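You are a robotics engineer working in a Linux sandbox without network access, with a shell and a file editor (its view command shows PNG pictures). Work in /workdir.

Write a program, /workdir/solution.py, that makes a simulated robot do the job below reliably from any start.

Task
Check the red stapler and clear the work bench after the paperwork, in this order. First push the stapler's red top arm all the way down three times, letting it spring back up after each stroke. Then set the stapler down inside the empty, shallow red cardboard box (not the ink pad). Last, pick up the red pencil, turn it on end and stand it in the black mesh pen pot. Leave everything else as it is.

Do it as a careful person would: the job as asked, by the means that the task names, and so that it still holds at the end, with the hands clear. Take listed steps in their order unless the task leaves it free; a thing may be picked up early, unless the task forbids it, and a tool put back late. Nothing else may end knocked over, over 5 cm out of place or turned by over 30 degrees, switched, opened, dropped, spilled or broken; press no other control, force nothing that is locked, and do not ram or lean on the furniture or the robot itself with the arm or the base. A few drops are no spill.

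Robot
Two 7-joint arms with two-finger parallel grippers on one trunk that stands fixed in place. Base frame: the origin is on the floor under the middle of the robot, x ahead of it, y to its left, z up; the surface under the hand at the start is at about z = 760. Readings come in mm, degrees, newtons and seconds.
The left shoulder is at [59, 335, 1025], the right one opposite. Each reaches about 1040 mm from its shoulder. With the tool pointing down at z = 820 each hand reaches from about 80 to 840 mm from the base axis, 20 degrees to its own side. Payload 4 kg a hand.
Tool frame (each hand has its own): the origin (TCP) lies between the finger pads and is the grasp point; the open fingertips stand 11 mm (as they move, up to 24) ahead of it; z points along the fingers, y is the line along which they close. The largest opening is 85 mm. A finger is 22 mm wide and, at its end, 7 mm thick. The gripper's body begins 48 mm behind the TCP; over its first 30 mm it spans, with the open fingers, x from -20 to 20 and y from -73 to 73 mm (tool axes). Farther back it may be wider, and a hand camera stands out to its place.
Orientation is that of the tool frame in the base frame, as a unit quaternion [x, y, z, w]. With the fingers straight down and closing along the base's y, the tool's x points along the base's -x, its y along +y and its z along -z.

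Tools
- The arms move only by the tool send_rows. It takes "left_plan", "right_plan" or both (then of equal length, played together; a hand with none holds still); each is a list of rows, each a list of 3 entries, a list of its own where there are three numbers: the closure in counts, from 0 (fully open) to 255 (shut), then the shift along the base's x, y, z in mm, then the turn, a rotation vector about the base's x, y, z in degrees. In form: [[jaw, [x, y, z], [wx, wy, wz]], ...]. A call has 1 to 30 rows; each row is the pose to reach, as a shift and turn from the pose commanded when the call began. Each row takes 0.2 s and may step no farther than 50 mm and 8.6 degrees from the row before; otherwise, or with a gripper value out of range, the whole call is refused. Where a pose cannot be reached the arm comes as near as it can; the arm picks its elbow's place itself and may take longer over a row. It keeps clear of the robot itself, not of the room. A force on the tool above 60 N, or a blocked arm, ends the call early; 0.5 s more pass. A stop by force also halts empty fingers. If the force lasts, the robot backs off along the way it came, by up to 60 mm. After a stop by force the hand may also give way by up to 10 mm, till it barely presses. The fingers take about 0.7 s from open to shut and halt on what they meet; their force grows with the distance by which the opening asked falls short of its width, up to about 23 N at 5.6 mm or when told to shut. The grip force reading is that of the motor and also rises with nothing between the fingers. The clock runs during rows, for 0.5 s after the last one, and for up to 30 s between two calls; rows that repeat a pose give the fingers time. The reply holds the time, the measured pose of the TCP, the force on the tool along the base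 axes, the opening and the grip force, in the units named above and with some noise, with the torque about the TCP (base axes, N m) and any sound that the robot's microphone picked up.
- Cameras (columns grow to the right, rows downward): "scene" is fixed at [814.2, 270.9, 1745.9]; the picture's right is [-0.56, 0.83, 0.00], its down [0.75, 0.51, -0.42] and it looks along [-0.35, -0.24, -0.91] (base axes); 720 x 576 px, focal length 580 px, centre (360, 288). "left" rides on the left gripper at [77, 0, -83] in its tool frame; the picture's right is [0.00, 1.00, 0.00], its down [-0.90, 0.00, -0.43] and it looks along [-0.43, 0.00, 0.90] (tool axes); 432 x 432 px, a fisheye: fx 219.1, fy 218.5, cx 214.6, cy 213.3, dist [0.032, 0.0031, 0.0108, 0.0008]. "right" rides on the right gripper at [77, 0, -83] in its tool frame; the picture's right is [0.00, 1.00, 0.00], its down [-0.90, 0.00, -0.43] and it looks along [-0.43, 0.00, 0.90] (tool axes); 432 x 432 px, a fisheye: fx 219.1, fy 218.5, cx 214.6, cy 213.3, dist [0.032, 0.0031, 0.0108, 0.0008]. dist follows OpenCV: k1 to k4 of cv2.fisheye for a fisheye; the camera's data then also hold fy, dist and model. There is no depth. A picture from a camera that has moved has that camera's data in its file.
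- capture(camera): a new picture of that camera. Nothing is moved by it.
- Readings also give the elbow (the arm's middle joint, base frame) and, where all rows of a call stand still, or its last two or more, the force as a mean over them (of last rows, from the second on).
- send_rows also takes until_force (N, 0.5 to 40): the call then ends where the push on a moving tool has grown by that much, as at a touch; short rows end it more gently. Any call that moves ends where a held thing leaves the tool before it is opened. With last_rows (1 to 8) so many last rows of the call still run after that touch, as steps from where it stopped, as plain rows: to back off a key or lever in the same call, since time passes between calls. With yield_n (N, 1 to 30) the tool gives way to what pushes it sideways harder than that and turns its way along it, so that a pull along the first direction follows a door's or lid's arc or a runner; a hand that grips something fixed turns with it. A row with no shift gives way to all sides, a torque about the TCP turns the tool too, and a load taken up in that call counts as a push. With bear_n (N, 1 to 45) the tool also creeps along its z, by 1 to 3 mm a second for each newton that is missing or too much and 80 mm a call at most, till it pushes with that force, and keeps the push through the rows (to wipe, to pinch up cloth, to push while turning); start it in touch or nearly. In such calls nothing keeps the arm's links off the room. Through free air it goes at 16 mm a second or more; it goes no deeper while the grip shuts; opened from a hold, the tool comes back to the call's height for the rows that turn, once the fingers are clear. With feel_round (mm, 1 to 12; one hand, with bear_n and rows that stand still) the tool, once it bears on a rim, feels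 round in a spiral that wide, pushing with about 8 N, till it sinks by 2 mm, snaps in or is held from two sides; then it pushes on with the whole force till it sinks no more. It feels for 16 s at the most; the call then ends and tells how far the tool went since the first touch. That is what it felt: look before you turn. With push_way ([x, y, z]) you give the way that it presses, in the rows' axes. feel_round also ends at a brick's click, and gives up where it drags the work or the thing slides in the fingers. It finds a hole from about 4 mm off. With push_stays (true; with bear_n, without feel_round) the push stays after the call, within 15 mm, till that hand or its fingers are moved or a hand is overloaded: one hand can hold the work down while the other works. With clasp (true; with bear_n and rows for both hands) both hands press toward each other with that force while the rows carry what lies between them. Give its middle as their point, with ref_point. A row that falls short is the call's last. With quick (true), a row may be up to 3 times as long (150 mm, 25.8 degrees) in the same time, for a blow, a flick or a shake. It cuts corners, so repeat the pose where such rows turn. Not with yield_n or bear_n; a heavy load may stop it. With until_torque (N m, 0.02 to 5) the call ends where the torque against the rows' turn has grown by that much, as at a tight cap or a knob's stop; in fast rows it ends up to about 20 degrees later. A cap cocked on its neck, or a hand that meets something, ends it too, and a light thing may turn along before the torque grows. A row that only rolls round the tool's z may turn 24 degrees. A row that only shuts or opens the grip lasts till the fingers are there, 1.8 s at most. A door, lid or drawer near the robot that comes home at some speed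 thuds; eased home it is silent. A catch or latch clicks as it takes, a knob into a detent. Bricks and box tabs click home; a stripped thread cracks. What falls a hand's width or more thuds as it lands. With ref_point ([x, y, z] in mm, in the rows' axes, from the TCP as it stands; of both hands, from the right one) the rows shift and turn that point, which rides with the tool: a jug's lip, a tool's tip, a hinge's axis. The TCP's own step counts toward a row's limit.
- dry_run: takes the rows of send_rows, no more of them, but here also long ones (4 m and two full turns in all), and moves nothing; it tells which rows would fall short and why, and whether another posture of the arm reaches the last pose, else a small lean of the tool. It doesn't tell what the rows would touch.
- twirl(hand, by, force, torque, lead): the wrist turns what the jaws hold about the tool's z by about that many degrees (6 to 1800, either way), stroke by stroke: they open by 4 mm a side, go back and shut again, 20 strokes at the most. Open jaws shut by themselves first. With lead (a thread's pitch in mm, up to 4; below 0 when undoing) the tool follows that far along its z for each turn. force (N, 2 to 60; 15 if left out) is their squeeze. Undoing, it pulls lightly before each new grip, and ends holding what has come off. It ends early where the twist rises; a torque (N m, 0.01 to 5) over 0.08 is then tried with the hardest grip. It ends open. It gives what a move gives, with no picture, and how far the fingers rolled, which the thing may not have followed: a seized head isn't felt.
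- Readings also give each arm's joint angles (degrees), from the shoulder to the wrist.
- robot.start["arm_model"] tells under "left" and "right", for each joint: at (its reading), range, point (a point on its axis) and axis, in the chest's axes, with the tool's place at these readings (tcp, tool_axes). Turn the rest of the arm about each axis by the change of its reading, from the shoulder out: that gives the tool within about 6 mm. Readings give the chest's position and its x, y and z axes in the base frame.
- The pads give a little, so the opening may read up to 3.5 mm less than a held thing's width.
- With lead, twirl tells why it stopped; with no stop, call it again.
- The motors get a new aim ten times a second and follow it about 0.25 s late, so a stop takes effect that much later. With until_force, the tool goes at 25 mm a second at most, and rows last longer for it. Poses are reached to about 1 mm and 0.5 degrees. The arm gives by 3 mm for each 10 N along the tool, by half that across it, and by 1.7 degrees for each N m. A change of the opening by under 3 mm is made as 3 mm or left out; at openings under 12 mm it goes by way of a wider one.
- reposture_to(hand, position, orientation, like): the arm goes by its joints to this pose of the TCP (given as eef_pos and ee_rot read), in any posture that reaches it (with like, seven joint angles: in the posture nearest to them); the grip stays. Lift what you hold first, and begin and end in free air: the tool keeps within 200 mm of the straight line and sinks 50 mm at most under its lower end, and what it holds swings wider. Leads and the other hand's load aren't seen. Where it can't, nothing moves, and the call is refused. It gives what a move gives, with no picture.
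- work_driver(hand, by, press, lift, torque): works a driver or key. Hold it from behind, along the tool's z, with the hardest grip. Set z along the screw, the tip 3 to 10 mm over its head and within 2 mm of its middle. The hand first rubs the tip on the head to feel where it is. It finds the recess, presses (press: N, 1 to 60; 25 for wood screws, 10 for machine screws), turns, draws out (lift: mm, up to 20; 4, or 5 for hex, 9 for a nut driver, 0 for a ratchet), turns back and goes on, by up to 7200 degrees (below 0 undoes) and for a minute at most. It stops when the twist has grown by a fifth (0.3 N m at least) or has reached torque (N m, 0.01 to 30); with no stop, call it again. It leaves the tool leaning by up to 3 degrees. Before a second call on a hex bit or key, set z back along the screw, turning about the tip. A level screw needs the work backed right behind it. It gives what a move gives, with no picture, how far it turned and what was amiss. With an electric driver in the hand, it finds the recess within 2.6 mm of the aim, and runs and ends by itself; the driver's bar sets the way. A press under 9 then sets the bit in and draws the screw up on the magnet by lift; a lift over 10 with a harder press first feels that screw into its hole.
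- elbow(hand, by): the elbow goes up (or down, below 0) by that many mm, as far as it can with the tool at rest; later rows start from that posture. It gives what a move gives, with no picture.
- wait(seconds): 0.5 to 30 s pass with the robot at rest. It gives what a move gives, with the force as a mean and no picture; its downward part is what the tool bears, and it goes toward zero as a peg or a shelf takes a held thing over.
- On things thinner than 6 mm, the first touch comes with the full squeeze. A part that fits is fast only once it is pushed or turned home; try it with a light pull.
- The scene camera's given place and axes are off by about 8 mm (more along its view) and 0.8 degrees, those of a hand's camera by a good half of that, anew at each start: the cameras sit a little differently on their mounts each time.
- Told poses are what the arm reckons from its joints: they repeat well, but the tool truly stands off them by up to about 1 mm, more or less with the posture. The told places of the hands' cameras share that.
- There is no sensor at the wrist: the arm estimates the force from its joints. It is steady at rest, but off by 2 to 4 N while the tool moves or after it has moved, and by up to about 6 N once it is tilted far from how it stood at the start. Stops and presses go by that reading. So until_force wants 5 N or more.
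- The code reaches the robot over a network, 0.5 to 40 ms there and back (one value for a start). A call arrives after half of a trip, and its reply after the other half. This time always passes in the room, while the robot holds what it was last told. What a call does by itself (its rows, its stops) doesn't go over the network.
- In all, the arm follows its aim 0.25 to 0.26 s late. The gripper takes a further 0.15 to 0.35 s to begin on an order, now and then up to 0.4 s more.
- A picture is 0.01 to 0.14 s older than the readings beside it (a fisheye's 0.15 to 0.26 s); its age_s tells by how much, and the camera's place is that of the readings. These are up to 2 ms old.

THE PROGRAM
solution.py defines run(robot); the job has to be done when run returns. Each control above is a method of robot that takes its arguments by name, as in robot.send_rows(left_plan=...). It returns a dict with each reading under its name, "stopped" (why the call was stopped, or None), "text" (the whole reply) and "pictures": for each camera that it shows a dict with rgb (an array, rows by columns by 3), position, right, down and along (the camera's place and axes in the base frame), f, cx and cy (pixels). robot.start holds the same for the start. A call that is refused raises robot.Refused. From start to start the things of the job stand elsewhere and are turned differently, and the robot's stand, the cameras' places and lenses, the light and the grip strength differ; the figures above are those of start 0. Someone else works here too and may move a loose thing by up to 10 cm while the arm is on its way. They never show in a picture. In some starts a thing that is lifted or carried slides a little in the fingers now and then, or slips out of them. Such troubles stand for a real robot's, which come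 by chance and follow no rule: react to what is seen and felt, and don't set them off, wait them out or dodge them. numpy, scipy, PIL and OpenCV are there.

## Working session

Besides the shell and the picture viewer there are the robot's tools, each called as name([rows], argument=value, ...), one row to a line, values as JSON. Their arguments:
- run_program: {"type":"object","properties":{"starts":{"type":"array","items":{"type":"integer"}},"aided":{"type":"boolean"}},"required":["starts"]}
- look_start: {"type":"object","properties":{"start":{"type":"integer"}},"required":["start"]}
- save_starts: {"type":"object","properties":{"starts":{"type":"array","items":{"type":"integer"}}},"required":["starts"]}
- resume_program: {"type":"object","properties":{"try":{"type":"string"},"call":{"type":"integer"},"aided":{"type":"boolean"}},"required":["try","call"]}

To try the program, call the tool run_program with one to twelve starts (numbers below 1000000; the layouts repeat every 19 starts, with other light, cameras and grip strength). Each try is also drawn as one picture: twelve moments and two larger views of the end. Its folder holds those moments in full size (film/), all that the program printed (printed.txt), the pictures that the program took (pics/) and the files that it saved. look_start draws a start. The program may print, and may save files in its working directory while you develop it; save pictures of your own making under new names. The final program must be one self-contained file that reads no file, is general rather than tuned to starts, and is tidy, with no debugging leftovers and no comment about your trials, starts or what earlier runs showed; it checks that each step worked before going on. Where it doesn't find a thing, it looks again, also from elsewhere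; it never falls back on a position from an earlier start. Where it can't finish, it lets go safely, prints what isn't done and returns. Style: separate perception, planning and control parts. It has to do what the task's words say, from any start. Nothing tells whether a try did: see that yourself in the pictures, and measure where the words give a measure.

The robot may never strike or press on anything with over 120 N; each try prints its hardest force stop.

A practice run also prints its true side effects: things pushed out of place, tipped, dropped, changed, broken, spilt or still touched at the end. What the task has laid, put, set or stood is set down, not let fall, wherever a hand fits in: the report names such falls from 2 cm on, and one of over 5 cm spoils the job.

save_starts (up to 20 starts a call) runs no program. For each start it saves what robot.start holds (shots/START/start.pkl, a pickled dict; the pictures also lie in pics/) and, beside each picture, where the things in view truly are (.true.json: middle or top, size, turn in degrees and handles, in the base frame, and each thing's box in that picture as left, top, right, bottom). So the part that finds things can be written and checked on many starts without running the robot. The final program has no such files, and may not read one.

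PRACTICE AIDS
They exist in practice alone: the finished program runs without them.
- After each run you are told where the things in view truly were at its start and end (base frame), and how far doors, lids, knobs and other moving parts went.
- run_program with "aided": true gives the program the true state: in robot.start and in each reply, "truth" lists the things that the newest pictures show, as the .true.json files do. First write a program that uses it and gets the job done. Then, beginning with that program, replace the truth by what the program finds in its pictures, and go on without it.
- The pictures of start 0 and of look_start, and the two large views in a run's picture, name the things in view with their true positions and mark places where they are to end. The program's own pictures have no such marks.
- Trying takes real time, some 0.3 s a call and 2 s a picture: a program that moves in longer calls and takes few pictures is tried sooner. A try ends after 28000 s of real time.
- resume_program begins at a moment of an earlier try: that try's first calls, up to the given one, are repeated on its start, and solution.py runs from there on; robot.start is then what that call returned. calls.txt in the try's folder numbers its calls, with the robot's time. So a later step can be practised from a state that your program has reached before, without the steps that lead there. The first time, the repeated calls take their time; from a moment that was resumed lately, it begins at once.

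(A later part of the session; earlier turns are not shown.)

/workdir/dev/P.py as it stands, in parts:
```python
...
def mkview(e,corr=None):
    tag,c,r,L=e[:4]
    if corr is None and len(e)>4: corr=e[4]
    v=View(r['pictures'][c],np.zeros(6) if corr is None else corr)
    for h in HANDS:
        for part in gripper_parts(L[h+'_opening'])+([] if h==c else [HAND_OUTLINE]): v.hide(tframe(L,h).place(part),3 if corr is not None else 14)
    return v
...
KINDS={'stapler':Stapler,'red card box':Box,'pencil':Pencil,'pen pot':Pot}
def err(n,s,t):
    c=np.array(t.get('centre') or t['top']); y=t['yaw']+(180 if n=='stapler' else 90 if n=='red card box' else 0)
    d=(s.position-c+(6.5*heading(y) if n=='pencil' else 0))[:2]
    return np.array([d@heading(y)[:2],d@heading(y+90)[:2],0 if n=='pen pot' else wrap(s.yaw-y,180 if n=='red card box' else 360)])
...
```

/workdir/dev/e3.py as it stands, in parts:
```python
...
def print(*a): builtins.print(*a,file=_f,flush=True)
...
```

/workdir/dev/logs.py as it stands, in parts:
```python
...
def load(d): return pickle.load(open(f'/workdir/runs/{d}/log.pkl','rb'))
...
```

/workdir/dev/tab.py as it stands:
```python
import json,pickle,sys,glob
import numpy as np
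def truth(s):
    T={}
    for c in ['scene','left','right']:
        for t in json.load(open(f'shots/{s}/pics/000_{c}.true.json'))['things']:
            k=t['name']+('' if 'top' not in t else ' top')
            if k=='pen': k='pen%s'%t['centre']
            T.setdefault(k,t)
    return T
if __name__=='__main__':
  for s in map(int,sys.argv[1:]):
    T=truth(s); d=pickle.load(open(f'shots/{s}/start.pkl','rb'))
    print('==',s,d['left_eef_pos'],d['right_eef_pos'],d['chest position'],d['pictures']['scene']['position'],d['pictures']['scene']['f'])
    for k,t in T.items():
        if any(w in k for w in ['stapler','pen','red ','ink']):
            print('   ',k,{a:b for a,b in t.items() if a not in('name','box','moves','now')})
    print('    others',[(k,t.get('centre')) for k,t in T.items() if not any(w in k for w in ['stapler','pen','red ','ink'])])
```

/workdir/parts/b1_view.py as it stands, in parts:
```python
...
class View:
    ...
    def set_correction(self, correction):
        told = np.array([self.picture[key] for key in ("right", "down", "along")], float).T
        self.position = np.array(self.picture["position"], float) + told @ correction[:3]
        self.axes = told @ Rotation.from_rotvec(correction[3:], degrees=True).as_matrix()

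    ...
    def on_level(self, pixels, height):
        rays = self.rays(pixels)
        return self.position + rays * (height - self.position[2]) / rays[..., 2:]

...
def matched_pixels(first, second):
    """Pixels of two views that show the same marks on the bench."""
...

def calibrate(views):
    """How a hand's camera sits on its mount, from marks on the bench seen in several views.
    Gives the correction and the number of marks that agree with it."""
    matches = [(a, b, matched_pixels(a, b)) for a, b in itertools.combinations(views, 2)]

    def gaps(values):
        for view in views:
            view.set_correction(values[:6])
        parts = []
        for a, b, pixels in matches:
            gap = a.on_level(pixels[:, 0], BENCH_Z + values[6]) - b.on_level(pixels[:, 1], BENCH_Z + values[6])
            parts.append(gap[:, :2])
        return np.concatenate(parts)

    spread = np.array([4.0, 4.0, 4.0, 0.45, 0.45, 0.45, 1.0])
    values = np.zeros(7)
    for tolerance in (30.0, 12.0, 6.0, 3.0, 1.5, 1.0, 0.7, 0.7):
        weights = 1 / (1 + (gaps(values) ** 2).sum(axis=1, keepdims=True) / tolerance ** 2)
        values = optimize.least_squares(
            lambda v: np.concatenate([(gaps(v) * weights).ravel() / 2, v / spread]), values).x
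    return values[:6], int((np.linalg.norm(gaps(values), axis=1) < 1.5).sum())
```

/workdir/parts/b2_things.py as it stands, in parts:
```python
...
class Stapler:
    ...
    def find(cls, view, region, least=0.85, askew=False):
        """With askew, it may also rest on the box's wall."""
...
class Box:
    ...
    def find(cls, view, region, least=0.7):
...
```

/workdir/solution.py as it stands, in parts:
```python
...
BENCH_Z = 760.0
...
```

View /workdir/start0/pics/000_scene.png

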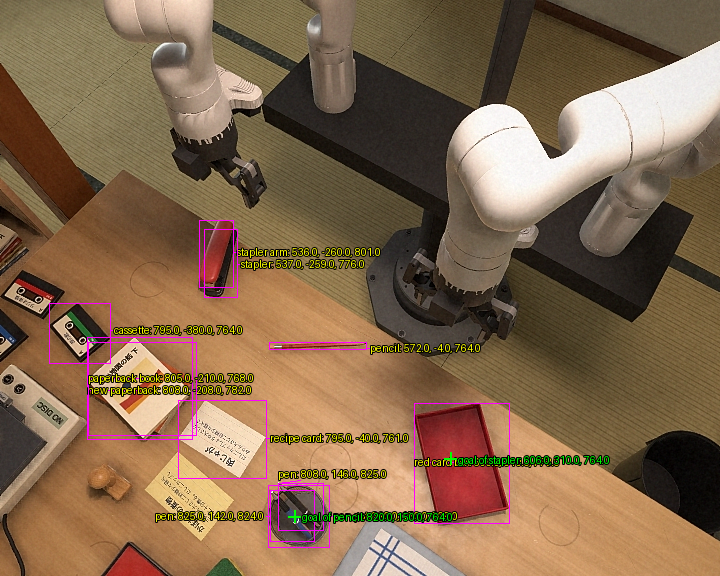

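```bash
cd /workdir && cat dev/e2.py; echo; cat runs/003_start0/printed.txt | head -80; cd dev; python tab.py | head -60
```

```text
def run(robot):
    b=B(robot); T=robot.start['truth']
    st=find(T,'stapler'); arm=find(T,'stapler arm')
    c=np.array(st['centre']); yaw=st['yaw']; h='right'
    hd=np.array(arm['handles'][0])
    # left hand looks at right hand
    b.go('left',[520,130,1060],down(90)); b.show('left')
    b.go('left',[520,60,1020],down(90,-55)); b.show('left'); b.cap('left','hand_side')
    b.go('right',None,down(90)); b.show('right');b.cap('left','hand_front')
    b.go('right',None,down(0),jaw=230,hold=4); b.show('right');b.cap('left','hand_side2')
    b.go('right',None,down(-90),hold=0); b.show('right');b.cap('left','hand_back')
    b.go('right',None,down(0),jaw=0); b.go('right',None,down(90))
    b.go('left',[520,200,1060],down(90)); b.go('left',[400,400,1080],down(90)); b.show('left')
    # stapler side views
    d=np.array([np.cos(np.radians(yaw+90)),np.sin(np.radians(yaw+90)),0]); a=np.array([np.cos(np.radians(yaw)),np.sin(np.radians(yaw)),0])
    b.go(h,c+[0,0,150],down(yaw-90)); b.show(h); b.cap(h,'st')
    b.go(h,c-d*50+[0,0,70],down(yaw-90,-15)); b.show(h); b.cap(h,'st')
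    b.go(h,c-d*70+[0,0,30],down(yaw-90,-25)); b.show(h); b.cap(h,'st')
    b.go(h,c-d*70+[0,0,130],down(yaw-90,0)); 
    b.go(h,c+[0,0,130],down(yaw-180,0)); b.show(h); b.cap(h,'st')
    b.go(h,c-a*100+[0,0,60],down(yaw-180,-15)); b.show(h); b.cap(h,'st')
    b.go(h,c+[0,0,130],down(yaw-180,0));
    b.go(h,c+[0,0,130],down(yaw+90,0)); b.show(h); b.cap(h,'st')
    b.go(h,c+d*70+[0,0,40],down(yaw+90,-20)); b.show(h); b.cap(h,'st')
    b.go(h,c+d*70+[0,0,130],down(yaw+90,0))
    b.go(h,c+[0,0,130],down(yaw-180,0));b.go(h,c+[0,0,130],down(yaw-90,0)); b.go(h,c+[0,0,130],down(yaw,0)); b.show(h); b.cap(h,'st')
    hd=hd-a*8
    b.go(h,[hd[0],hd[1],860],jaw=255,hold=5); b.show(h)
    b.go(h,[hd[0],hd[1],830],until_force=5); b.show(h,'touch'); print(b.last['text'][:200])
    b.go(h,[hd[0],hd[1],860]); b.show(h,'up')
    for z in np.arange(838,795,-3):
        b.go(h,[hd[0],hd[1],z],hold=2); b.show(h,str(z))
        ex=[k for k in b.last if not k.startswith(('left','right','chest')) and k not in('text','truth','time','stopped','pictures')]
        if ex: print({k:b.last[k] for k in ex})
        if b.last['stopped'] or b.last[h+'_wrist_force'][2]>48: break
    r=b.cap(h,'pressed'); print(find(r['truth'],'stapler arm'))
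    b.go(h,[hd[0],hd[1],870]); b.show(h)
    b.go(h,[c[0],c[1],870],jaw=60,hold=3); b.show(h)
    b.go(h,[c[0],c[1],790]); b.show(h); b.cap(h,'pregrasp')
    b.go(h,jaw=255,hold=5); b.show(h); b.cap(h,'grasp')
    b.go(h,[c[0]+30,c[1],830],hold=3); b.show(h); r=b.cap(h,'lift'); print(find(r['truth'],'stapler'),find(r['truth'],'stapler arm'))
    b.go(h,[c[0]+30,c[1],780],until_force=6); b.show(h,'down')
    b.go(h,jaw=60,hold=4); b.show(h)
    b.go(h,[c[0]+30,c[1],900]); b.show(h)
    b.save()

 2.7 [514.8, 147.4, 1055.8] F [-0.3, 1.9, 1.9] T [-0.36, 0.09, 0.11] op 85.1 0.1 q [-10.2, 64.0, -112.3, 71.4, 70.1, 117.3, 175.3] None
 4.6 [515.1, 77.2, 1016.0] F [-0.7, 4.1, 0.4] T [-0.37, 0.01, -0.04] op 85.1 0.1 q [-29.2, 95.9, -129.6, 98.1, 71.7, 77.8, 174.9] None
 7.6 [510.4, -186.9, 1038.0] F [-1.5, 0.5, -0.5] T [-0.15, -0.14, -0.17] op 85.1 0.0 q [2.9, 25.1, -22.9, 77.9, 9.6, 79.1, 64.4] None
 11.3 [510.2, -187.7, 1038.1] F [-1.0, 1.6, -0.1] T [-0.28, -0.1, -0.17] op 9.2 0.1 q [14.9, 23.2, -3.8, 78.6, 1.5, 78.3, -18.4] None
 14.3 [510.1, -187.3, 1038.1] F [-1.1, -0.1, -0.6] T [0.02, 0.0, 0.09] op 9.2 0.1 q [27.0, 23.0, 14.7, 79.2, -6.0, 78.4, -102.1] None
 23.4 [452.1, 297.5, 1059.2] F [-0.3, -1.2, -1.1] T [0.14, -0.1, -0.04] op 85.1 0.1 q [-37.1, 68.8, -128.2, 90.8, 61.1, 117.4, 175.3] None
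 24.8 [537.2, -258.3, 926.2] F [0.4, 1.6, 1.5] T [-0.24, 0.14, -0.16] op 85.1 0.1 q [-8.4, 32.7, -26.5, 88.9, 15.7, 62.3, 96.1] None
 25.9 [513.7, -214.9, 846.2] F [-1.5, 0.3, -0.3] T [0.07, -0.11, -0.09] op 85.1 0.1 q [13.1, 35.7, -15.8, 101.2, 32.8, 48.5, 69.1] None
 26.9 [504.2, -197.9, 806.4] F [0.4, 1.5, 0.6] T [0.03, 0.21, -0.1] op 85.1 0.2 q [27.6, 41.1, -7.5, 103.9, 43.0, 46.5, 51.2] None
 31.2 [537.4, -258.5, 906.1] F [-1.5, 1.0, -0.1] T [-0.11, -0.07, 0.07] op 85.1 0.0 q [6.2, 31.3, -3.4, 91.4, 2.1, 57.4, 17.7] None
 32.7 [625.7, -212.1, 835.9] F [-0.5, -0.7, 0.1] T [0.03, -0.12, -0.04] op 85.1 0.1 q [13.4, 58.7, -0.6, 51.4, 4.2, 84.4, 13.2] None
 37.2 [536.5, -259.4, 906.0] F [-2.4, 1.0, 0.9] T [-0.09, -0.35, 0.01] op 85.1 0.0 q [20.6, 31.6, 19.1, 92.2, -11.9, 58.2, -60.0] None
 38.4 [570.2, -320.5, 816.6] F [0.2, -0.3, 0.7] T [-0.07, 0.08, -0.02] op 85.1 0.1 q [-3.2, 49.1, 10.1, 79.1, -25.2, 67.4, -38.3] None
 48.4 [537.3, -259.2, 906.3] F [-0.5, 2.1, 0.5] T [-0.33, -0.02, -0.06] op 85.1 0.0 q [-21.9, 41.6, -51.5, 90.2, 34.6, 65.3, 170.8] None
 50.4 [579.2, -237.1, 860.1] F [-1.0, 0.4, 0.1] T [-0.07, -0.22, -0.06] op 0.0 18.8 q [-17.0, 50.6, -51.1, 83.8, 41.3, 65.4, 166.8] None
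touch 52.0 [579.0, -236.6, 842.6] F [-1.1, -0.1, 2.2] T [0.1, -0.05, -0.02] op 0.0 18.7 q [-16.6, 51.9, -50.2, 84.8, 42.4, 63.5, 166.0] stopped in row 1 (right hand): the force on the tool changed by as much as was asked; the commanded pose now lies on the row's line, as far along as the tool got
time: 52.0
left_eef_pos: [452.3, 296.8, 1059.4]
left_ee_rot: [0.543, 0.837, -0.052, 0.041]
left_wrist_force: [-0.5, 0.9, -1.0]
left_ft_torque: [-0.12, -0.09, -0.03]
left_opening: 85.1
left_finger_forc
up 52.7 [578.9, -237.8, 859.7] F [-0.2, 2.3, 0.7] T [-0.31, 0.17, -0.07] op 0.0 19.2 q [-17.1, 50.5, -51.1, 84.0, 41.3, 65.3, 166.8] None
838 53.8 [579.4, -237.9, 842.3] F [-3.4, 0.3, 10.9] T [-0.31, 0.12, 0.09] op 0.0 13.1 q [-16.6, 51.9, -50.1, 84.8, 42.5, 63.5, 166.1] None
835 54.9 [579.5, -237.5, 840.9] F [-3.5, -0.2, 13.3] T [-0.33, 0.17, 0.05] op 0.0 13.2 q [-16.5, 52.0, -50.0, 84.8, 42.6, 63.3, 166.0] None
832 56.1 [580.3, -237.4, 839.0] F [-4.2, -0.3, 15.9] T [-0.33, 0.03, 0.03] op 0.0 12.8 q [-16.4, 52.2, -49.8, 84.8, 42.7, 63.1, 165.9] None
829 57.2 [580.6, -237.2, 837.7] F [-3.7, 0.3, 19.0] T [-0.34, 0.12, 0.01] op 0.0 13.6 q [-16.4, 52.3, -49.8, 84.9, 42.9, 62.9, 165.8] None
826 58.3 [580.9, -237.0, 835.9] F [-4.0, -0.5, 21.8] T [-0.35, 0.15, 0.06] op 0.0 13.1 q [-16.3, 52.5, -49.6, 84.9, 43.0, 62.7, 165.7] None
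823 59.5 [581.4, -236.8, 834.3] F [-3.2, -0.2, 23.7] T [-0.26, 0.17, 0.1] op 0.0 13.8 q [-16.2, 52.5, -49.5, 85.0, 43.1, 62.4, 165.6] None
820 60.6 [581.8, -236.5, 832.7] F [-1.8, -0.1, 25.9] T [-0.17, 0.17, 0.08] op 0.0 12.9 q [-16.2, 52.6, -49.4, 85.2, 43.4, 62.0, 165.4] None
817 61.7 [582.2, -236.4, 831.4] F [-2.5, -0.2, 27.7] T [-0.34, 0.09, 0.11] op 0.0 13.6 q [-16.1, 52.7, -49.3, 85.2, 43.5, 61.9, 165.3] None
814 62.8 [582.3, -236.2, 829.8] F [-3.5, -0.8, 29.9] T [-0.52, 0.03, 0.1] op 0.0 13.0 q [-16.0, 52.9, -49.2, 85.2, 43.6, 61.8, 165.2] None
811 64.0 [582.8, -236.3, 828.1] F [-3.0, -0.4, 32.4] T [-0.49, 0.01, 0.1] op 0.0 12.7 q [-16.0, 53.0, -49.1, 85.4, 43.8, 61.4, 165.1] None
808 65.1 [582.8, -236.0, 826.7] F [-4.5, -1.1, 34.9] T [-0.36, 0.0, 0.03] op 0.0 12.9 q [-15.8, 53.1, -49.0, 85.2, 43.8, 61.4, 165.0] None
{'heard': 'thud'}
805 66.2 [582.8, -236.0, 826.6] F [-5.9, -1.3, 40.4] T [-0.37, 0.08, 0.04] op 0.0 13.0 q [-15.7, 53.2, -48.9, 85.2, 43.9, 61.5, 165.0] None
802 67.4 [582.9, -235.9, 826.6] F [-7.3, -1.8, 45.5] T [-0.42, 0.16, 0.03] op 0.0 13.3 q [-15.6, 53.2, -48.9, 85.1, 43.9, 61.6, 165.0] None
799 68.5 [583.0, -235.9, 826.5] F [-8.8, -2.1, 49.7] T [-0.32, 0.25, 0.0] op 0.0 12.8 q [-15.6, 53.2, -48.8, 85.0, 43.9, 61.7, 165.0] None
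{'name': 'stapler arm', 'centre': [538.0, -259.0, 792.0], 'handles': [[576.0, -239.0, 800.0]], 'moves': 'turns', 'axis': [-0.46, 0.89, 0.0], 'pivot': [485.0, -286.0, 784.0], 'now': 9.0, 'shut_open': [0.0, 9.0]}
 69.5 [578.8, -237.5, 869.4] F [0.4, 0.5, 0.7] T [-0.18, 0.18, -0.24] op 0.0 18.9 q [-17.2, 49.7, -51.4, 83.4, 40.6, 66.3, 167.3] None
 71.0 [536.7, -260.0, 869.3] F [0.1, 0.4, 0.1] T [0.25, 0.21, 0.07] op 65.2 0.0 q [-22.4, 45.6, -52.8, 93.1, 40.2, 62.0, 166.2] None
 71.9 [536.3, -258.8, 789.3] F [-0.1, 0.9, 0.7] T [-0.13, 0.07, -0.11] op 65.2 0.1 q [-19.4, 52.1, -47.1, 97.1, 46.7, 52.5, 161.2] None
 74.4 [536.4, -259.5, 790.3] F [-1.4, 0.8, 2.6] T [-0.23, 0.06, -0.18] op 34.7 22.8 q [-19.5, 51.9, -47.1, 97.3, 46.8, 52.4, 161.0] None
 76.0 [566.7, -259.5, 829.9] F [-0.7, 0.3, -1.2] T [0.01, -0.11, -0.28] op 34.7 22.0 q [-19.5, 51.3, -49.6, 89.1, 43.3, 60.3, 166.3] None
{'name': 'stapler', 'centre': [567.0, -259.0, 815.0], 'size': [150.0, 38.0, 32.0], 'yaw': -152.0, 'tilt': 0, 'foot_top_z': [799.0, 832.0]} {'name': 'stapler arm', 'centre': [566.0, -260.0, 841.0], 'handles': [[603.0, -240.0, 855.0]], 'moves': 'turns', 'axis': [-0.47, 0.88, 0.0], 'pivot': [515.0, -286.0, 824.0], 'now': -0.0, 'shut_open': [0.0, 9.0]}
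down 78.5 [567.3, -259.1, 790.5] F [-1.8, -0.4, -0.4] T [0.17, -0.31, 0.01] op 34.7 22.1 q [-18.3, 54.5, -47.0, 90.6, 46.2, 55.8, 164.3] stopped in row 2 (right hand): the force on the tool changed by as much as was asked; the commanded pose now lies on the row's line, as far along as the tool got
 80.5 [567.3, -259.1, 790.4] F [-1.7, -0.2, 1.5] T [0.11, -0.23, -0.02] op 65.2 0.2 q [-18.3, 54.6, -47.0, 90.6, 46.2, 55.9, 164.3] None
 81.7 [566.7, -259.1, 900.6] F [-1.1, -1.0, -1.2] T [0.05, -0.13, -0.11] op 65.2 0.0 q [-20.9, 46.1, -53.3, 84.4, 38.4, 68.7, 170.0] None
```

```bash
cd /workdir && cat runs/005_start1/notes.txt; echo; cat runs/005_start4/notes.txt; echo; cat runs/002_start0/printed.txt | cut -c1-220 | head -70
```

```text
   in hand stapler [-0.1  0.7 10. ] tilt 0 yaw -179.7 op 37.5 t 40.2
   41.3 stapler [698.0, -231.0, 776.0] -72.0 -> [698.0, -233.0, 820.0] -72.0 0
   in hand stapler [-0.5  0.6  9.5] tilt 0 yaw -179.8 op 37.5 t 41.3
   45.3 stapler [698.0, -233.0, 820.0] -72.0 -> [561.0, 60.0, 821.0] 0.0 0
   in hand stapler [-0.3  0.5 10.1] tilt 0 yaw 179.9 op 37.5 t 45.3
   set down [560.4  60.3 786.  180.   -0. ] stopped in row 6 (right hand): the force on the tool changed
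   in hand stapler [ -0.6   0.6 -35. ] tilt 0 yaw -180.0 op 37.5 t 48.2
   51.4 stapler [561.0, 61.0, 821.0] 0.0 -> [561.0, 60.0, 776.0] 0.0 0
   62.7 stapler [561.0, 60.0, 776.0] 0.0 -> [630.0, 42.0, 776.0] -5.0 0
   64.2 stapler [630.0, 42.0, 776.0] -5.0 -> [631.0, 49.0, 776.0] -8.0 2
   in hand stapler [68.7  7.9 15.4] tilt 2 yaw -8.0 op 29.7 t 64.2
65.5 lift left STOP None [-1.1  3.4 -5.8 -0.  -0.6] [46.4, 50.9, 35.9, 77.5, -31.0, 62.2, -5.9] 29.9
   65.5 stapler [631.0, 49.0, 776.0] -8.0 -> [629.0, 56.0, 809.0] -8.0 2
   in hand stapler [69.4  8.1 14.2] tilt 2 yaw -8.0 op 29.9 t 65.5
   69.7 stapler [629.0, 56.0, 809.0] -8.0 -> [660.0, 368.0, 816.0] 98.0 2
   in hand stapler [69.3  8.9 13.6] tilt 2 yaw -7.7 op 29.9 t 69.7
   set down [670.2 297.7 816.3 105.7  -0.3] stopped in row 3 (left hand): the force on the tool changed 
   in hand stapler [70.4  9.2 -0. ] tilt 2 yaw -7.7 op 29.9 t 71.1
   73.8 stapler [660.0, 368.0, 816.0] 98.0 -> [662.0, 362.0, 798.0] 97.0 15
   in hand stapler [-0.7 -0.2 10.3] tilt 14 yaw 179.9 op 38.0 t 88.5
   89.6 stapler [663.0, 362.0, 798.0] 97.0 -> [663.0, 362.0, 841.0] 97.0 14
   in hand stapler [-0.2 -0.4 10.4] tilt 14 yaw 179.9 op 38.0 t 89.6
   91.0 stapler [663.0, 362.0, 841.0] 97.0 -> [671.0, 299.0, 841.0] 105.0 14
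   in hand stapler [-0.8 -0.2 10.4] tilt 14 yaw 179.0 op 38.0 t 91.0
   set down [671.2 297.6 800.3 -74.   -0. ] stopped in row 6 (left hand): the force on the tool changed 
   in hand stapler [ -1.4   0.  -40.7] tilt 14 yaw 179.0 op 34.7 t 93.9
   97.3 stapler [671.0, 299.0, 841.0] 105.0 -> [671.0, 300.0, 780.0] 106.0 0
   97.3 red card box [671.0, 298.0, 773.0] 16.0 -> [672.0, 294.0, 773.0] 15.0 0
   table [ 562.2 -100.   785.5 -150.   -15. ] stopped in row 3 (right hand): the force on the to
   in hand pencil [-50.6  -0.4  36.9] tilt 0 yaw -0.0 op 7.6 t 126.3
   127.5 pencil [613.0, -71.0, 764.0] -150.0 -> [613.0, -71.0, 804.0] -150.0 0
   in hand pencil [-50.6  -0.2  37.1] tilt 0 yaw 0.1 op 7.6 t 127.5
   139.8 pencil [613.0, -71.0, 804.0] -150.0 -> [889.0, 146.0, 996.0] 52.0 82
   in hand pencil [-49.8   1.4  37.6] tilt 82 yaw 6.4 op 6.9 t 139.8
   q [28.4, 59.9, 17.8, 41.7, 102.9, -30.7, -110.3]
   obs 3 1.6800687126616707
   in hand pencil [-48.9   1.3  37.8] tilt 82 yaw 6.4 op 6.9 t 143.6
   144.3 pencil [889.0, 147.0, 996.0] 52.0 -> [900.0, 151.0, 996.0] 55.0 82
   inserted [888.6 140.8 909.4  45.6  67.1] 911.2614626138293 stopped in row 16 (right hand): the force on the tool changed by as much as was asked; the
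   151.3 pencil [900.0, 151.0, 996.0] 55.0 -> [900.0, 150.0, 849.0] 55.0 81
   in hand pencil [-50.    1.4  36.9] tilt 81 yaw 9.4 op 6.9 t 151.3
   155.3 pencil [900.0, 150.0, 849.0] 55.0 -> [882.0, 167.0, 838.0] 97.0 80
{'name': 'pencil', 'centre': [882.0, 167.0, 838.0], 'size': [172.0, 8.0, 8.0], 'yaw': 97.0, 'tilt': 80, 'foot_top_z': [763.0, 913.0]}
NO ROUTE right park

   35.8 stapler [583.0, -158.0, 776.0] -73.0 -> [563.0, -155.0, 776.0] -74.0 0
   37.5 stapler [563.0, -155.0, 776.0] -74.0 -> [578.0, -150.0, 776.0] -73.0 0
   in hand stapler [ 9.3 -0.7 15.6] tilt 0 yaw -180.0 op 34.7 t 37.5
38.7 lift right STOP None [ 1.7  0.  -6.7 -0.3 -0.1] [26.0, 45.7, 13.9, 81.7, -11.8, 54.0, 97.8] 34.7
   38.7 stapler [578.0, -150.0, 776.0] -73.0 -> [582.0, -150.0, 808.0] -73.0 0
   in hand stapler [ 8.8 -0.3 15.2] tilt 0 yaw -180.0 op 34.7 t 38.7
   43.1 stapler [582.0, -150.0, 808.0] -73.0 -> [627.0, -59.0, 814.0] -180.0 0
   in hand stapler [ 7.2 -0.7 15.5] tilt 0 yaw 179.5 op 34.7 t 43.1
   set down [620.4 -59.1 791.7   0.5  -0.1] stopped in row 6 (right hand): the force on the tool changed
   in hand stapler [  6.6  -0.  -22.3] tilt 0 yaw 179.5 op 34.7 t 45.7
   48.1 stapler [627.0, -59.0, 814.0] -180.0 -> [628.0, -59.0, 776.0] -180.0 0
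   in hand stapler [0.3 0.2 9.1] tilt 0 yaw 179.8 op 38.0 t 62.3
   63.6 stapler [628.0, -60.0, 776.0] -180.0 -> [628.0, -60.0, 821.0] -180.0 0
   in hand stapler [-0.2  0.3  9.3] tilt 0 yaw 179.9 op 38.0 t 63.6
   64.4 stapler [628.0, -60.0, 821.0] -180.0 -> [620.0, -59.0, 821.0] -180.0 0
   in hand stapler [-0.1 -0.6  9. ] tilt 0 yaw 179.8 op 38.0 t 64.4
   set down [620.2 -59.5 785.1   0.1  -0.2] stopped in row 6 (right hand): the force on the tool changed
   in hand stapler [ -0.3  -0.5 -35.9] tilt 0 yaw 179.9 op 38.0 t 67.2
   69.7 stapler [620.0, -59.0, 821.0] -180.0 -> [620.0, -59.0, 776.0] -180.0 0
   in hand stapler [ 0.  -0.4  9.9] tilt 0 yaw -179.7 op 38.0 t 82.4
   83.6 stapler [620.0, -59.0, 776.0] -180.0 -> [623.0, -57.0, 776.0] 177.0 1
   in hand stapler [ 2.3 -0.6 54.4] tilt 1 yaw 177.5 op 36.8 t 83.6
   84.4 stapler [623.0, -57.0, 776.0] 177.0 -> [622.0, -61.0, 776.0] 179.0 0
   in hand stapler [ 2.1  0.2 54.6] tilt 0 yaw 178.9 op 36.1 t 84.4
   set down [619.9 -61.2 830.5   0.1  -0.1] stopped in row 2 (right hand): the force on the tool changed
   in hand stapler [ 2.2 -0.2 54.5] tilt 0 yaw 178.9 op 36.1 t 85.4
   in hand stapler [ 0.1 -0.1  8.6] tilt 0 yaw 0.1 op 38.0 t 101.8
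   103.2 stapler [622.0, -62.0, 776.0] 179.0 -> [624.0, -62.0, 821.0] 179.0 0
   in hand stapler [ 0.1 -0.3  8.7] tilt 0 yaw 0.1 op 38.0 t 103.2
   104.2 stapler [624.0, -62.0, 821.0] 179.0 -> [619.0, -59.0, 823.0] -180.0 0
   in hand stapler [0.8 0.4 8.1] tilt 0 yaw 0.2 op 38.0 t 104.2
   set down [619.9 -60.  784.7 179.9  -0.3] stopped in row 6 (right hand): the force on the tool changed
   in hand stapler [  0.7   1.3 -38.3] tilt 0 yaw 0.1 op 38.0 t 107.1
   109.8 stapler [619.0, -59.0, 823.0] -180.0 -> [620.0, -60.0, 776.0] -180.0 0
   in hand stapler [-0.9  0.1  8.4] tilt 0 yaw 179.7 op 38.0 t 122.8
   124.3 stapler [620.0, -60.0, 776.0] -180.0 -> [619.0, -60.0, 822.0] -180.0 0
   in hand stapler [-1.3 -0.2  8.2] tilt 0 yaw 179.7 op 38.0 t 124.3
   in hand stapler [-1.2  0.3  8.1] tilt 0 yaw -180.0 op 38.0 t 125.3
   set down [620.2 -59.3 784.1  -0.   -0.1] stopped in row 6 (right hand): the force on the tool changed
   in hand stapler [ -1.3   0.5 -37.9] tilt 0 yaw -180.0 op 38.0 t 128.2
   131.4 stapler [619.0, -60.0, 822.0] 180.0 -> [619.0, -59.0, 776.0] 180.0 0
   table [ 496.8    8.   786.8 -161.   -14.9] stopped in row 3 (right hand): the force on the to
   155.3 pencil [553.0, 27.0, 764.0] -161.0 -> [552.0, 29.0, 764.0] -160.0 12
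   in hand pencil [-51.1   2.   39. ] tilt 12 yaw 1.0 op 6.9 t 155.3
   156.5 pencil [552.0, 29.0, 764.0] -160.0 -> [546.0, 25.0, 767.0] -160.0 16
   in hand pencil [-35.1   0.6  74.3] tilt 16 yaw 1.0 op 0.0 t 156.5
   table [ 490.6    5.   786.7 -159.6  -14.7] stopped in row 3 (right hand): the force on the to
   in hand pencil [-51.2  -0.2  38.3] tilt 19 yaw -0.4 op 6.9 t 181.3
   182.4 pencil [546.0, 25.0, 764.0] -160.0 -> [546.0, 25.0, 804.0] -160.0 19
   in hand pencil [-51.2  -0.4  37.9] tilt 19 yaw -0.4 op 6.9 t 182.4
NO ROUTE right pcarry

<class 'list'> 
DRY {'stopped': None, 'text': 'right hand would fall short: row 1, 2, 3 (row 1: joint 6, 7 at its end (1 is at the shoulder); short by 1.0 mm and 23.0 degrees; no clear posture reaches the last pose from here)', 'right h
DRY {'stopped': None, 'text': 'every row is in reach', 'every row is in reach': '', 'truth': [{'name': 'stapler arm', 'centre': [536.0, -260.0, 801.0], 'handles': [[572.0, -241.0, 816.0]], 'moves': 'turns', 'axis': [-0.4
time: 1.5
left_eef_pos: [506.3, 197.7, 1048.1]
left_ee_rot: [0.0, 1.0, -0.001, 0.001]
left_wrist_force: [-0.5, 0.3, -0.8]
left_ft_torque: [-0.08, -0.09, -0.01]
left_opening: 85.1
left_finger_force: 0.0
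left_joint angles: [-15.4, 30.9, -54.4, 77.6, 24.8, 83.7, 142.4]
left_elbow: [261.9, 394.0, 1389.1]
right_eef_pos: [537.3, -259.3, 930.2]
right_ee_rot: [-0.243, 0.97, 0.001, -0.001]
right_wrist_force: [-1.1, 1.0, 1.3]
right_ft_torque: [-0.09, -0.07, -0.05]
right_opening: 85.1
right_finger_force: 0.0
right_joint angles: [-22.4, 40.3, -53.2, 87.8, 33.5, 69.1, 171.6]
right_elbow: [305.0, -440.1, 1349.1]
right joints allow a turn about the tool's z of: [360.0, -30.0]
chest position: [0.1, -0.1, 1024.8]
chest axes: [[1.0, -0.0001, 0.0], [0.0001, 1.0, 0.0], [0.0, 0.0, 1.0]] dict_keys(['stopped', 'text', 'time', 'left_eef_pos', 'left_ee_rot', 'left_wrist_force', 'left_ft_torque', 'left_opening', 'left_finger_force', 'left
taken dict_keys(['stopped', 'text', 'taken', 'truth', 'pictures'])
 2.5 [537.3, -258.3, 860.2] F [-1.5, 1.3, 0.9] T [-0.24, -0.13, 0.01] op 85.1 0.0 q [-22.1, 46.8, -52.8, 93.2, 41.1, 61.5, 165.3] None
 4.2 [571.6, -241.1, 859.6] F [-1.9, 2.0, 0.3] T [-0.37, -0.15, -0.13] op 0.0 18.0 q [-17.8, 50.0, -51.5, 85.5, 41.6, 64.9, 166.2] None
846 5.4 [572.3, -240.9, 846.2] F [-2.2, 0.5, 0.8] T [-0.12, -0.32, 0.14] op 0.0 18.4 q [-17.5, 51.1, -50.8, 86.1, 42.5, 63.4, 165.6] None
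844 6.5 [572.5, -240.8, 844.3] F [-1.8, 0.8, 1.0] T [-0.09, -0.17, 0.16] op 0.0 18.7 q [-17.4, 51.2, -50.7, 86.3, 42.6, 63.2, 165.5] None
842 7.7 [572.5, -240.9, 842.7] F [-1.6, 1.2, 1.6] T [-0.11, -0.22, 0.06] op 0.0 18.5 q [-17.4, 51.4, -50.6, 86.3, 42.7, 63.0, 165.4] None
840 8.8 [572.5, -240.8, 842.7] F [-2.3, 1.1, 4.3] T [-0.13, -0.18, 0.06] op 0.0 13.0 q [-17.3, 51.4, -50.5, 86.3, 42.7, 63.1, 165.4] None
838 9.9 [572.5, -240.9, 842.6] F [-1.9, 1.4, 7.5] T [-0.15, -0.15, 0.05] op 0.0 13.1 q [-17.4, 51.3, -50.5, 86.4, 42.8, 62.9, 165.3] None
836 11.0 [572.7, -240.7, 842.1] F [-2.9, 1.1, 10.8] T [-0.19, -0.13, 0.05] op 0.0 13.0 q [-17.3, 51.4, -50.5, 86.4, 42.9, 62.9, 165.3] None
834 12.2 [572.8, -240.6, 841.1] F [-2.5, 1.3, 13.3] T [-0.24, -0.07, 0.05] op 0.0 12.6 q [-17.2, 51.5, -50.4, 86.4, 42.9, 62.7, 165.2] None
832 13.3 [573.3, -240.4, 840.1] F [-2.8, 1.7, 14.9] T [-0.37, -0.11, -0.02] op 0.0 13.4 q [-17.2, 51.6, -50.3, 86.4, 43.0, 62.7, 165.1] None
830 14.4 [573.5, -240.2, 838.9] F [-3.0, 1.4, 16.3] T [-0.36, -0.02, -0.06] op 0.0 13.5 q [-17.1, 51.7, -50.2, 86.3, 43.1, 62.6, 165.1] None
828 15.6 [573.8, -239.9, 838.2] F [-2.4, 1.9, 18.5] T [-0.32, -0.02, -0.02] op 0.0 13.1 q [-17.1, 51.7, -50.2, 86.5, 43.2, 62.4, 165.0] None
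826 16.7 [574.0, -239.8, 837.3] F [-2.3, 2.0, 19.7] T [-0.4, 0.05, -0.01] op 0.0 13.2 q [-17.0, 51.8, -50.1, 86.4, 43.3, 62.3, 165.0] None
824 17.8 [574.6, -239.6, 836.2] F [-3.1, 1.9, 21.5] T [-0.37, -0.02, -0.01] op 0.0 13.3 q [-17.0, 52.0, -50.1, 86.4, 43.4, 62.2, 164.9] None
822 18.9 [574.7, -239.5, 835.4] F [-2.4, 2.1, 23.1] T [-0.22, -0.04, -0.03] op 0.0 13.0 q [-17.0, 52.0, -50.0, 86.5, 43.5, 62.0, 164.8] None
820 20.1 [574.8, -239.7, 834.2] F [-2.3, 2.3, 24.8] T [-0.36, 0.05, -0.01] op 0.0 13.0 q [-16.9, 52.1, -49.9, 86.5, 43.6, 61.9, 164.8] None
818 21.2 [575.3, -239.4, 833.2] F [-2.3, 2.6, 26.8] T [-0.37, 0.16, -0.05] op 0.0 12.8 q [-16.8, 52.2, -49.9, 86.5, 43.6, 61.8, 164.8] None
816 22.3 [575.4, -239.1, 832.5] F [-1.1, 1.4, 28.6] T [-0.26, 0.14, -0.02] op 0.0 12.6 q [-16.8, 52.2, -49.8, 86.7, 43.8, 61.5, 164.6] None
814 23.4 [575.6, -239.1, 831.3] F [-1.3, 1.2, 29.9] T [-0.26, 0.16, -0.01] op 0.0 12.5 q [-16.7, 52.3, -49.7, 86.7, 43.9, 61.4, 164.5] None
812 24.6 [575.8, -238.8, 830.3] F [-1.6, 1.1, 31.2] T [-0.47, 0.14, 0.01] op 0.0 12.7 q [-16.6, 52.4, -49.6, 86.7, 44.0, 61.3, 164.5] None
810 25.7 [576.1, -238.9, 829.0] F [-2.2, 1.4, 33.2] T [-0.37, 0.24, 0.02] op 0.0 12.9 q [-16.5, 52.5, -49.5, 86.7, 44.1, 61.3, 164.4] None
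{'name': 'stapler arm', 'centre': [537.0, -259.0, 792.0], 'handles': [[576.0, -239.0, 801.0]], 'moves': 'turns', 'axis': [-0.46, 0.89, 0.0], 'pivot': [485.0, -286.0, 784.0], 'now': 8.5, 'shut_open': [0.0, 9.0]}
 26.7 [571.4, -240.9, 870.0] F [0.2, 0.0, -0.5] T [0.25, 0.07, -0.06] op 0.0 18.0 q [-18.0, 49.2, -52.0, 84.9, 40.9, 66.0, 166.7] None
{'name': 'stapler arm', 'centre': [536.0, -260.0, 801.0], 'handles': [[572.0, -241.0, 816.0]], 'moves': 'turns', 'axis': [-0.46, 0.89, 0.0], 'pivot': [485.0, -286.0, 784.0], 'now': -0.0, 'shut_open': [0.0, 9.0]}
 31.1 [558.3, -247.4, 899.1] F [-0.8, -0.3, 0.1] T [0.13, -0.05, 0.09] op 85.1 0.1 q [-21.8, 86.3, -117.4, 85.8, 88.0, 117.4, 175.3] None
 31.9 [559.0, -249.6, 896.0] F [-0.6, -0.8, 1.0] T [0.18, -0.02, 0.03] op 85.1 0.1 q [-22.2, 86.7, -117.3, 85.7, 87.9, 117.1, 175.3] None
 33.0 [544.3, -223.2, 996.0] F [-1.1, 1.0, -0.7] T [0.02, -0.05, -0.16] op 85.1 0.1 q [-16.1, 63.2, -100.5, 82.3, 75.5, 112.5, 172.2] None
```

```bash
cd /workdir/dev && cat logs.py tcal.py t10.py; python - <<'E'
import json,glob
for s in (0,1,2,5):
    d=json.load(open(glob.glob(f'/workdir/shots/{s}/pics/*scene.true.json')[0]))
    d=d if isinstance(d,list) else d.get('things',d)
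    print(s,[(t['name'],t.get('centre') or t.get('top'),t.get('size')) for t in d])
E
```

```text
import pickle,glob,numpy as np
def load(d): return pickle.load(open(f'/workdir/runs/{d}/log.pkl','rb'))
def find(truth,name,key='centre'):
    for t in truth:
        if t['name']==name and key in t: return t
from P import *
import time
C={}; ims=[]
for d in ['007_start0','007_start5','007_start8','007_start12']:
    L=load(d)
    for h in HANDS:
      E={e[0]:e for e in L if e[1]==h}
      if len(E)<5: continue
      for tags in(['c1','c2','c3'],['c0','c2','c4'],['c0','c1','c2','c3','c4']):
        es=[E[t] for t in tags if t in E]
        t=time.time(); vs=[mkview(e) for e in es]; c,n=calibrate(vs); C[d,h]=c
        print(d,h,c,n,sum([len(matched_pixels(a,b)) for a,b in itertools.combinations(vs,2)]),'%.1fs'%(time.time()-t))
        e=E['c2']; v=mkview(e,c); 
        p=np.array(e[3][h+'_eef_pos']); R=Rotation.from_quat(e[3][h+'_ee_rot']).as_matrix()
        g=np.stack(np.meshgrid([11.],np.arange(25,-25,-.4),np.arange(-64,64,.4),indexing='ij'),-1)[0][...,[0,2,1]]
        im=cv2.remap(v.rgb,v.project(g@R.T+p).astype('f4'),None,1); im=(255*(im/255)**.6).astype('u1')
        for y in(-42.55,42.55): im[:,int((y+64)/.4)]=[0,255,0]
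        im[int((25-11)/.4)]=[0,255,0]
        ims.append(im)
pickle.dump(C,open('cal7.pkl','wb'))
A=np.vstack([np.hstack(ims[i:i+3]) for i in range(0,len(ims),3)])
cv2.imwrite('m.png',A[...,::-1])
from P import *
C=pickle.load(open('cal7.pkl','rb')); data=[]
for d in ['007_start0','007_start5','007_start8','007_start12']:
    for e in load(d):
        t=find(e[2]['truth'],'red card box')
        if not t or (d,e[1]) not in C or e[0] not in('c0','c1','c2','c3','c4'): continue
        v=mkview(e,C[d,e[1]]); f=Frame.level([*t['centre'][:2],760],t['yaw']+90)
        if Box.fit(v,f,.4).score>.6: data.append((v,f))
print(len(data)); p=np.array([85,56,85,56,26.])
def body(p): return np.vstack([lattice((-p[0],p[0]),(-p[1],p[1]),(0,)),lattice((-p[2],p[2]),(-p[3],p[3]),(p[4],))])
for R in(8,6,4,4,3):
    J=[];m=[]
    for v,f in data:
        W=f.place(body(p)); a,b,sh=v.outline(W); px=v.project(W[a]*(1-sh)+W[b]*sh); tg=v.project(W[a]*(.99-sh)+W[b]*(sh+.01))-px
        nm=tg[:,::-1]*[1,-1]/np.linalg.norm(tg,axis=1,keepdims=True); nm*=np.sign(((px-px.mean(0))*nm).sum())
        ms,tr,sn=nearest_edges(v,v.crimson,Box.contrast,px,nm,R); ok=tr>.9
        def P(q): W=f.place(body(q)); return v.project(W[a]*(1-sh)+W[b]*sh)
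        J.append(np.stack([((P(p+.1*e)-px)*nm).sum(1)*10 for e in np.eye(5)],1)[ok]); m.append(ms[ok])
    J=np.vstack(J); m=np.concatenate(m); p+=np.linalg.lstsq(J,m,rcond=None)[0]; print(p,np.abs(m).mean())
0 [('stapler arm', [536.0, -260.0, 801.0], None), ('stapler', [537.0, -259.0, 776.0], [150.0, 38.0, 32.0]), ('red box', [606.0, 310.0, 764.0], [106.0, 164.0]), ('pencil', [572.0, -4.0, 764.0], [172.0, 8.0, 8.0]), ('pen pot', [820.0, 150.0, 764.0], [55.0, 55.0]), ('red card box', [606.0, 310.0, 773.0], [112.0, 170.0, 26.0]), ('pen', [808.0, 146.0, 825.0], [142.0, 12.0, 10.0]), ('new paperback', [808.0, -208.0, 782.0], [150.0, 105.0, 12.0]), ('pen', [825.0, 142.0, 824.0], [142.0, 12.0, 10.0]), ('paperback book', [805.0, -210.0, 768.0], [150.0, 105.0, 16.0]), ('pen pot', [820.0, 150.0, 809.0], [80.0, 80.0, 98.0]), ('recipe card', [795.0, -40.0, 761.0], [127.0, 76.0, 2.0]), ('right bench drawer', [689.0, -215.0, 645.0], None), ('cassette', [795.0, -380.0, 764.0], [100.0, 64.0, 9.0])]
1 [('stapler arm', [698.0, -232.0, 801.0], None), ('stapler', [698.0, -231.0, 776.0], [150.0, 38.0, 32.0]), ('red box', [670.0, 298.0, 764.0], [106.0, 164.0]), ('pencil', [613.0, -71.0, 764.0], [172.0, 8.0, 8.0]), ('pen pot', [870.0, 150.0, 764.0], [55.0, 55.0]), ('red card box', [670.0, 298.0, 773.0], [112.0, 170.0, 26.0]), ('new paperback', [858.0, -208.0, 782.0], [150.0, 105.0, 12.0]), ('paperback book', [855.0, -210.0, 768.0], [150.0, 105.0, 16.0])]
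2 [('stapler arm', [639.0, -136.0, 801.0], None), ('stapler', [638.0, -137.0, 776.0], [150.0, 38.0, 32.0]), ('red box', [555.0, 212.0, 764.0], [106.0, 164.0]), ('pencil', [533.0, -184.0, 764.0], [172.0, 8.0, 8.0]), ('pen pot', [820.0, 200.0, 764.0], [55.0, 55.0]), ('red card box', [555.0, 212.0, 773.0], [112.0, 170.0, 26.0])]
5 [('stapler arm', [707.0, 45.0, 801.0], None), ('stapler', [706.0, 45.0, 776.0], [150.0, 38.0, 32.0]), ('red box', [626.0, 283.0, 764.0], [106.0, 164.0]), ('pencil', [582.0, -67.0, 764.0], [172.0, 8.0, 8.0]), ('pen pot', [870.0, 150.0, 764.0], [55.0, 55.0]), ('red card box', [626.0, 283.0, 773.0], [112.0, 170.0, 26.0])]
```

```bash
cd /workdir/dev && cat > t11.py <<'E'
from P import *
import glob,os
seen={}
for f in glob.glob('/workdir/runs/*/log.pkl'):
    L=pickle.load(open(f,'rb')); pot=None
    for e in L:
        pot=pot or find(e[2].get('truth',[]),'pen pot','top')
    if not pot: continue
    for e in L:
        for t in e[2].get('truth',[]):
            c=t.get('centre') or t.get('top')
            if c and t['name'] not in('stapler','stapler arm','pencil','red box','red card box'):
                seen.setdefault((t['name'],str(t.get('size'))),set()).add((tuple(np.round((np.array(c)-[*pot['top'][:2],0])/5)*5),str(t.get('foot_top_z'))))
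for k,v in seen.items(): print(k,[(tuple(int(x) for x in a),b) for a,b in list(v)[:3]])
C=pickle.load(open('cal7.pkl','rb'))
import time
for d in ['007_start0','007_start5','007_start8','007_start12']:
    L=load(d); sc=[e for e in L if e[1]=='scene'][0]; v=mkview(sc)
    known=[mkview(e,C[d,e[1]]) for e in L if e[0] in('c1','c2','c3') and (d,e[1]) in C]
    t0=time.time()
    M=[(k,matched_pixels(k,v)) for k in known]; print([len(m) for _,m in M])
    P=np.vstack([k.on_level(m[:,0],BENCH_Z) for k,m in M]); px=np.vstack([m[:,1] for _,m in M])
    def gaps(c): v.set_correction(c); return (v.on_level(px,BENCH_Z)-P)[:,:2]
    c=np.zeros(6)
    for tol in(30,12,6,3,1.5,1):
        w=1/(1+(gaps(c)**2).sum(1,keepdims=True)/tol**2)
        c=optimize.least_squares(lambda c:np.concatenate([(gaps(c)*w).ravel()/2,c/[8,8,12,.8,.8,.8]]),c).x
    print(d,c,(np.linalg.norm(gaps(c),axis=1)<2).sum(),time.time()-t0)
    for corr in(None,c):
        v=mkview(sc,corr)
        for n,K in KINDS.items():
            s=K.find(v,WORK_AREA); t=find(sc[2]['truth'],n)
            if t: print('   ',n,err(n,s,t),round(s.score,2),end='')
        print()
E
python t11.py
```

```text
('pen pot', '[55.0, 55.0]') [((0, 0, 765), 'None')]
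('recipe card', '[127.0, 76.0, 2.0]') [((-25, -190, 760), '[760.0, 762.0]'), ((75, -175, 760), '[760.0, 762.0]')]
('new paperback', '[150.0, 105.0, 12.0]') [((-10, -360, 780), '[776.0, 788.0]')]
('paperback book', '[150.0, 105.0, 16.0]') [((-15, -360, 770), '[760.0, 776.0]')]
('pen', '[142.0, 12.0, 10.0]') [((5, -10, 825), '[761.0, 886.0]'), ((0, -5, 825), '[761.0, 885.0]'), ((5, -5, 825), '[761.0, 886.0]')]
('pen pot', '[80.0, 80.0, 98.0]') [((0, 0, 810), '[760.0, 858.0]')]
('rubber stamp', '[62.0, 32.0, 78.0]') [((130, -290, 800), '[760.0, 838.0]')]
('right bench drawer', 'None') [((-130, -365, 645), 'None')]
('sponge', 'None') [((160, -40, 775), 'None')]
('cassette', '[100.0, 64.0, 9.0]') [((-30, -660, 765), '[760.0, 769.0]'), ((-25, -530, 765), '[760.0, 769.0]'), ((60, -655, 765), '[760.0, 769.0]')]
('handkerchief', 'None') [((65, 235, 780), 'None')]
('table ironing board', '[500.0, 280.0, 18.0]') [((65, 335, 770), '[760.0, 778.0]')]
('ink pad', '[110.0, 144.0, 16.0]') [((250, -150, 770), '[760.0, 776.0]')]
('disc player play key', 'None') [((105, -515, 800), 'None')]
('disc player skip key', 'None') [((105, -545, 800), 'None')]
('disc player open catch', 'None') [((130, -520, 805), 'None')]
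('disc player', '[170.0, 215.0, 51.0]') [((190, -480, 785), '[760.0, 811.0]')]
('measuring jug', '[173.0, 120.0, 145.0]') [((295, 150, 830), '[760.0, 905.0]')]
('disc player lid', 'None') [((210, -480, 815), 'None')]
('left bench drawer', 'None') [((-130, 245, 645), 'None')]
('iron heat dial', 'None') [((140, 470, 910), 'None')]
[155, 127, 148, 174, 128, 145]
007_start0 [ -6.4   -1.09 -12.16   0.39  -0.41  -0.15] 398 0.7174913883209229
    stapler [ 7.33 17.92 -0.18] 0.88    red card box [ 7.19 11.2  -0.56] 0.83    pencil [13.21 -7.19  0.3 ] 0.95
    stapler [-0.37 -2.22  0.16] 0.93    red card box [ 0.4   1.58 -0.25] 0.97    pencil [-1.71  0.53  0.57] 0.95
[104, 108, 120]
007_start5 [  5.75  -1.11 -14.21   0.11   0.49  -0.26] 138 0.35796546936035156
    stapler [-0.98 14.27 -0.05] 0.97    red card box [15.1   5.33 -0.46] 0.53    pencil [-13.33   4.86   0.09] 0.79
    stapler [-1.58  0.54  0.15] 0.89    red card box [-1.51 -1.36 -0.19] 0.84    pencil [-2.54 -0.16  0.45] 0.79
[181, 169, 214, 166, 102, 133]
007_start8 [ 3.89 -4.35 -1.85  0.14 -0.15 -0.02] 365 0.7412734031677246
    stapler [-7.29  1.93  0.26] 0.92    red card box [-3.94 -4.32  0.15] 0.83    pencil [-8.61 -4.77  0.52] 0.94
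    stapler [-0.62  1.27  0.31] 0.92    red card box [0.57 2.13 0.05] 0.88    pencil [-3.92 -1.61  0.7 ] 0.94
[147, 149, 130, 137, 124, 114]
007_start12 [-2.27 -2.32  1.09  0.43 -0.37  0.28] 123 0.6992154121398926
    stapler [-17.78  -6.1   -0.48] 0.95    pencil [-1.91 19.12  0.48] 0.93
    stapler [-0.27 -1.89 -0.69] 0.97    pencil [-0.8   1.76  0.21] 0.93
```

```bash
cd /workdir && python - <<'E'
import re
p='parts/b1_view.py'; s=open(p).read()
old=s[s.index('def calibrate(views):'):]
new='''def calibrate(views, known=()):
    """How a camera sits on its mount, from marks on the bench that its views share with each other
    or with known views. Gives the correction and the number of marks that agree with it."""
    pairs = [*itertools.combinations(views, 2), *itertools.product(known, views)]
    matches = [(a, b, matched_pixels(a, b)) for a, b in pairs]

    def gaps(values):
        for view in views:
            view.set_correction(values[:6])
        parts = []
        for a, b, pixels in matches:
            gap = a.on_level(pixels[:, 0], BENCH_Z + values[6]) - b.on_level(pixels[:, 1], BENCH_Z + values[6])
            parts.append(gap[:, :2])
        return np.concatenate(parts)

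    spread = np.array([4, 4, 4, 0.45, 0.45, 0.45, 1] if views[0].fisheye else [8, 8, 12, 0.8, 0.8, 0.8, 0.1])
    values = np.zeros(7)
    for tolerance in (30.0, 12.0, 6.0, 3.0, 1.5, 1.0, 0.7, 0.7):
        weights = 1 / (1 + (gaps(values) ** 2).sum(axis=1, keepdims=True) / tolerance ** 2)
        values = optimize.least_squares(
            lambda v: np.concatenate([(gaps(v) * weights).ravel() / 2, v / spread]), values).x
    return values[:6], int((np.linalg.norm(gaps(values), axis=1) < 1.5).sum())
'''
open(p,'w').write(s.replace(old,new))
E
cd dev; cat tfind2.py; python tfind2.py | grep -i box
```

```text
from P import *
import os,time
C=pickle.load(open('cal7.pkl','rb'))
REG=((400,-560),(1000,560))
for d in ['007_start0','007_start5','007_start8','007_start12']:
    L=load(d); T={}
    for e in L:
        for n in KINDS:
            t=find(e[2]['truth'],n) or find(e[2]['truth'],n,'top')
            if t: T[n]=t
    for e in L:
        if 'early' in e[0] or 'late' in e[0] or (e[1]!='scene' and (d,e[1]) not in C): continue
        v=mkview(e,C.get((d,e[1]))); out=''
        for n,K in KINDS.items():
            f=K.find(v,REG); t=T[n]; E=None if f is None else err(n,f,t)
            out+=' | '+('-'.ljust(20) if f is None else ('%.2f %4.1f %4.1f %4.1f'%(f.score,*E)).ljust(20) if np.abs(E).max()<15 else ('%.2f WRONG %d'%(f.score,np.abs(E).max())).ljust(20))
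        print(d[9:],e[0],e[1][0],out)
```

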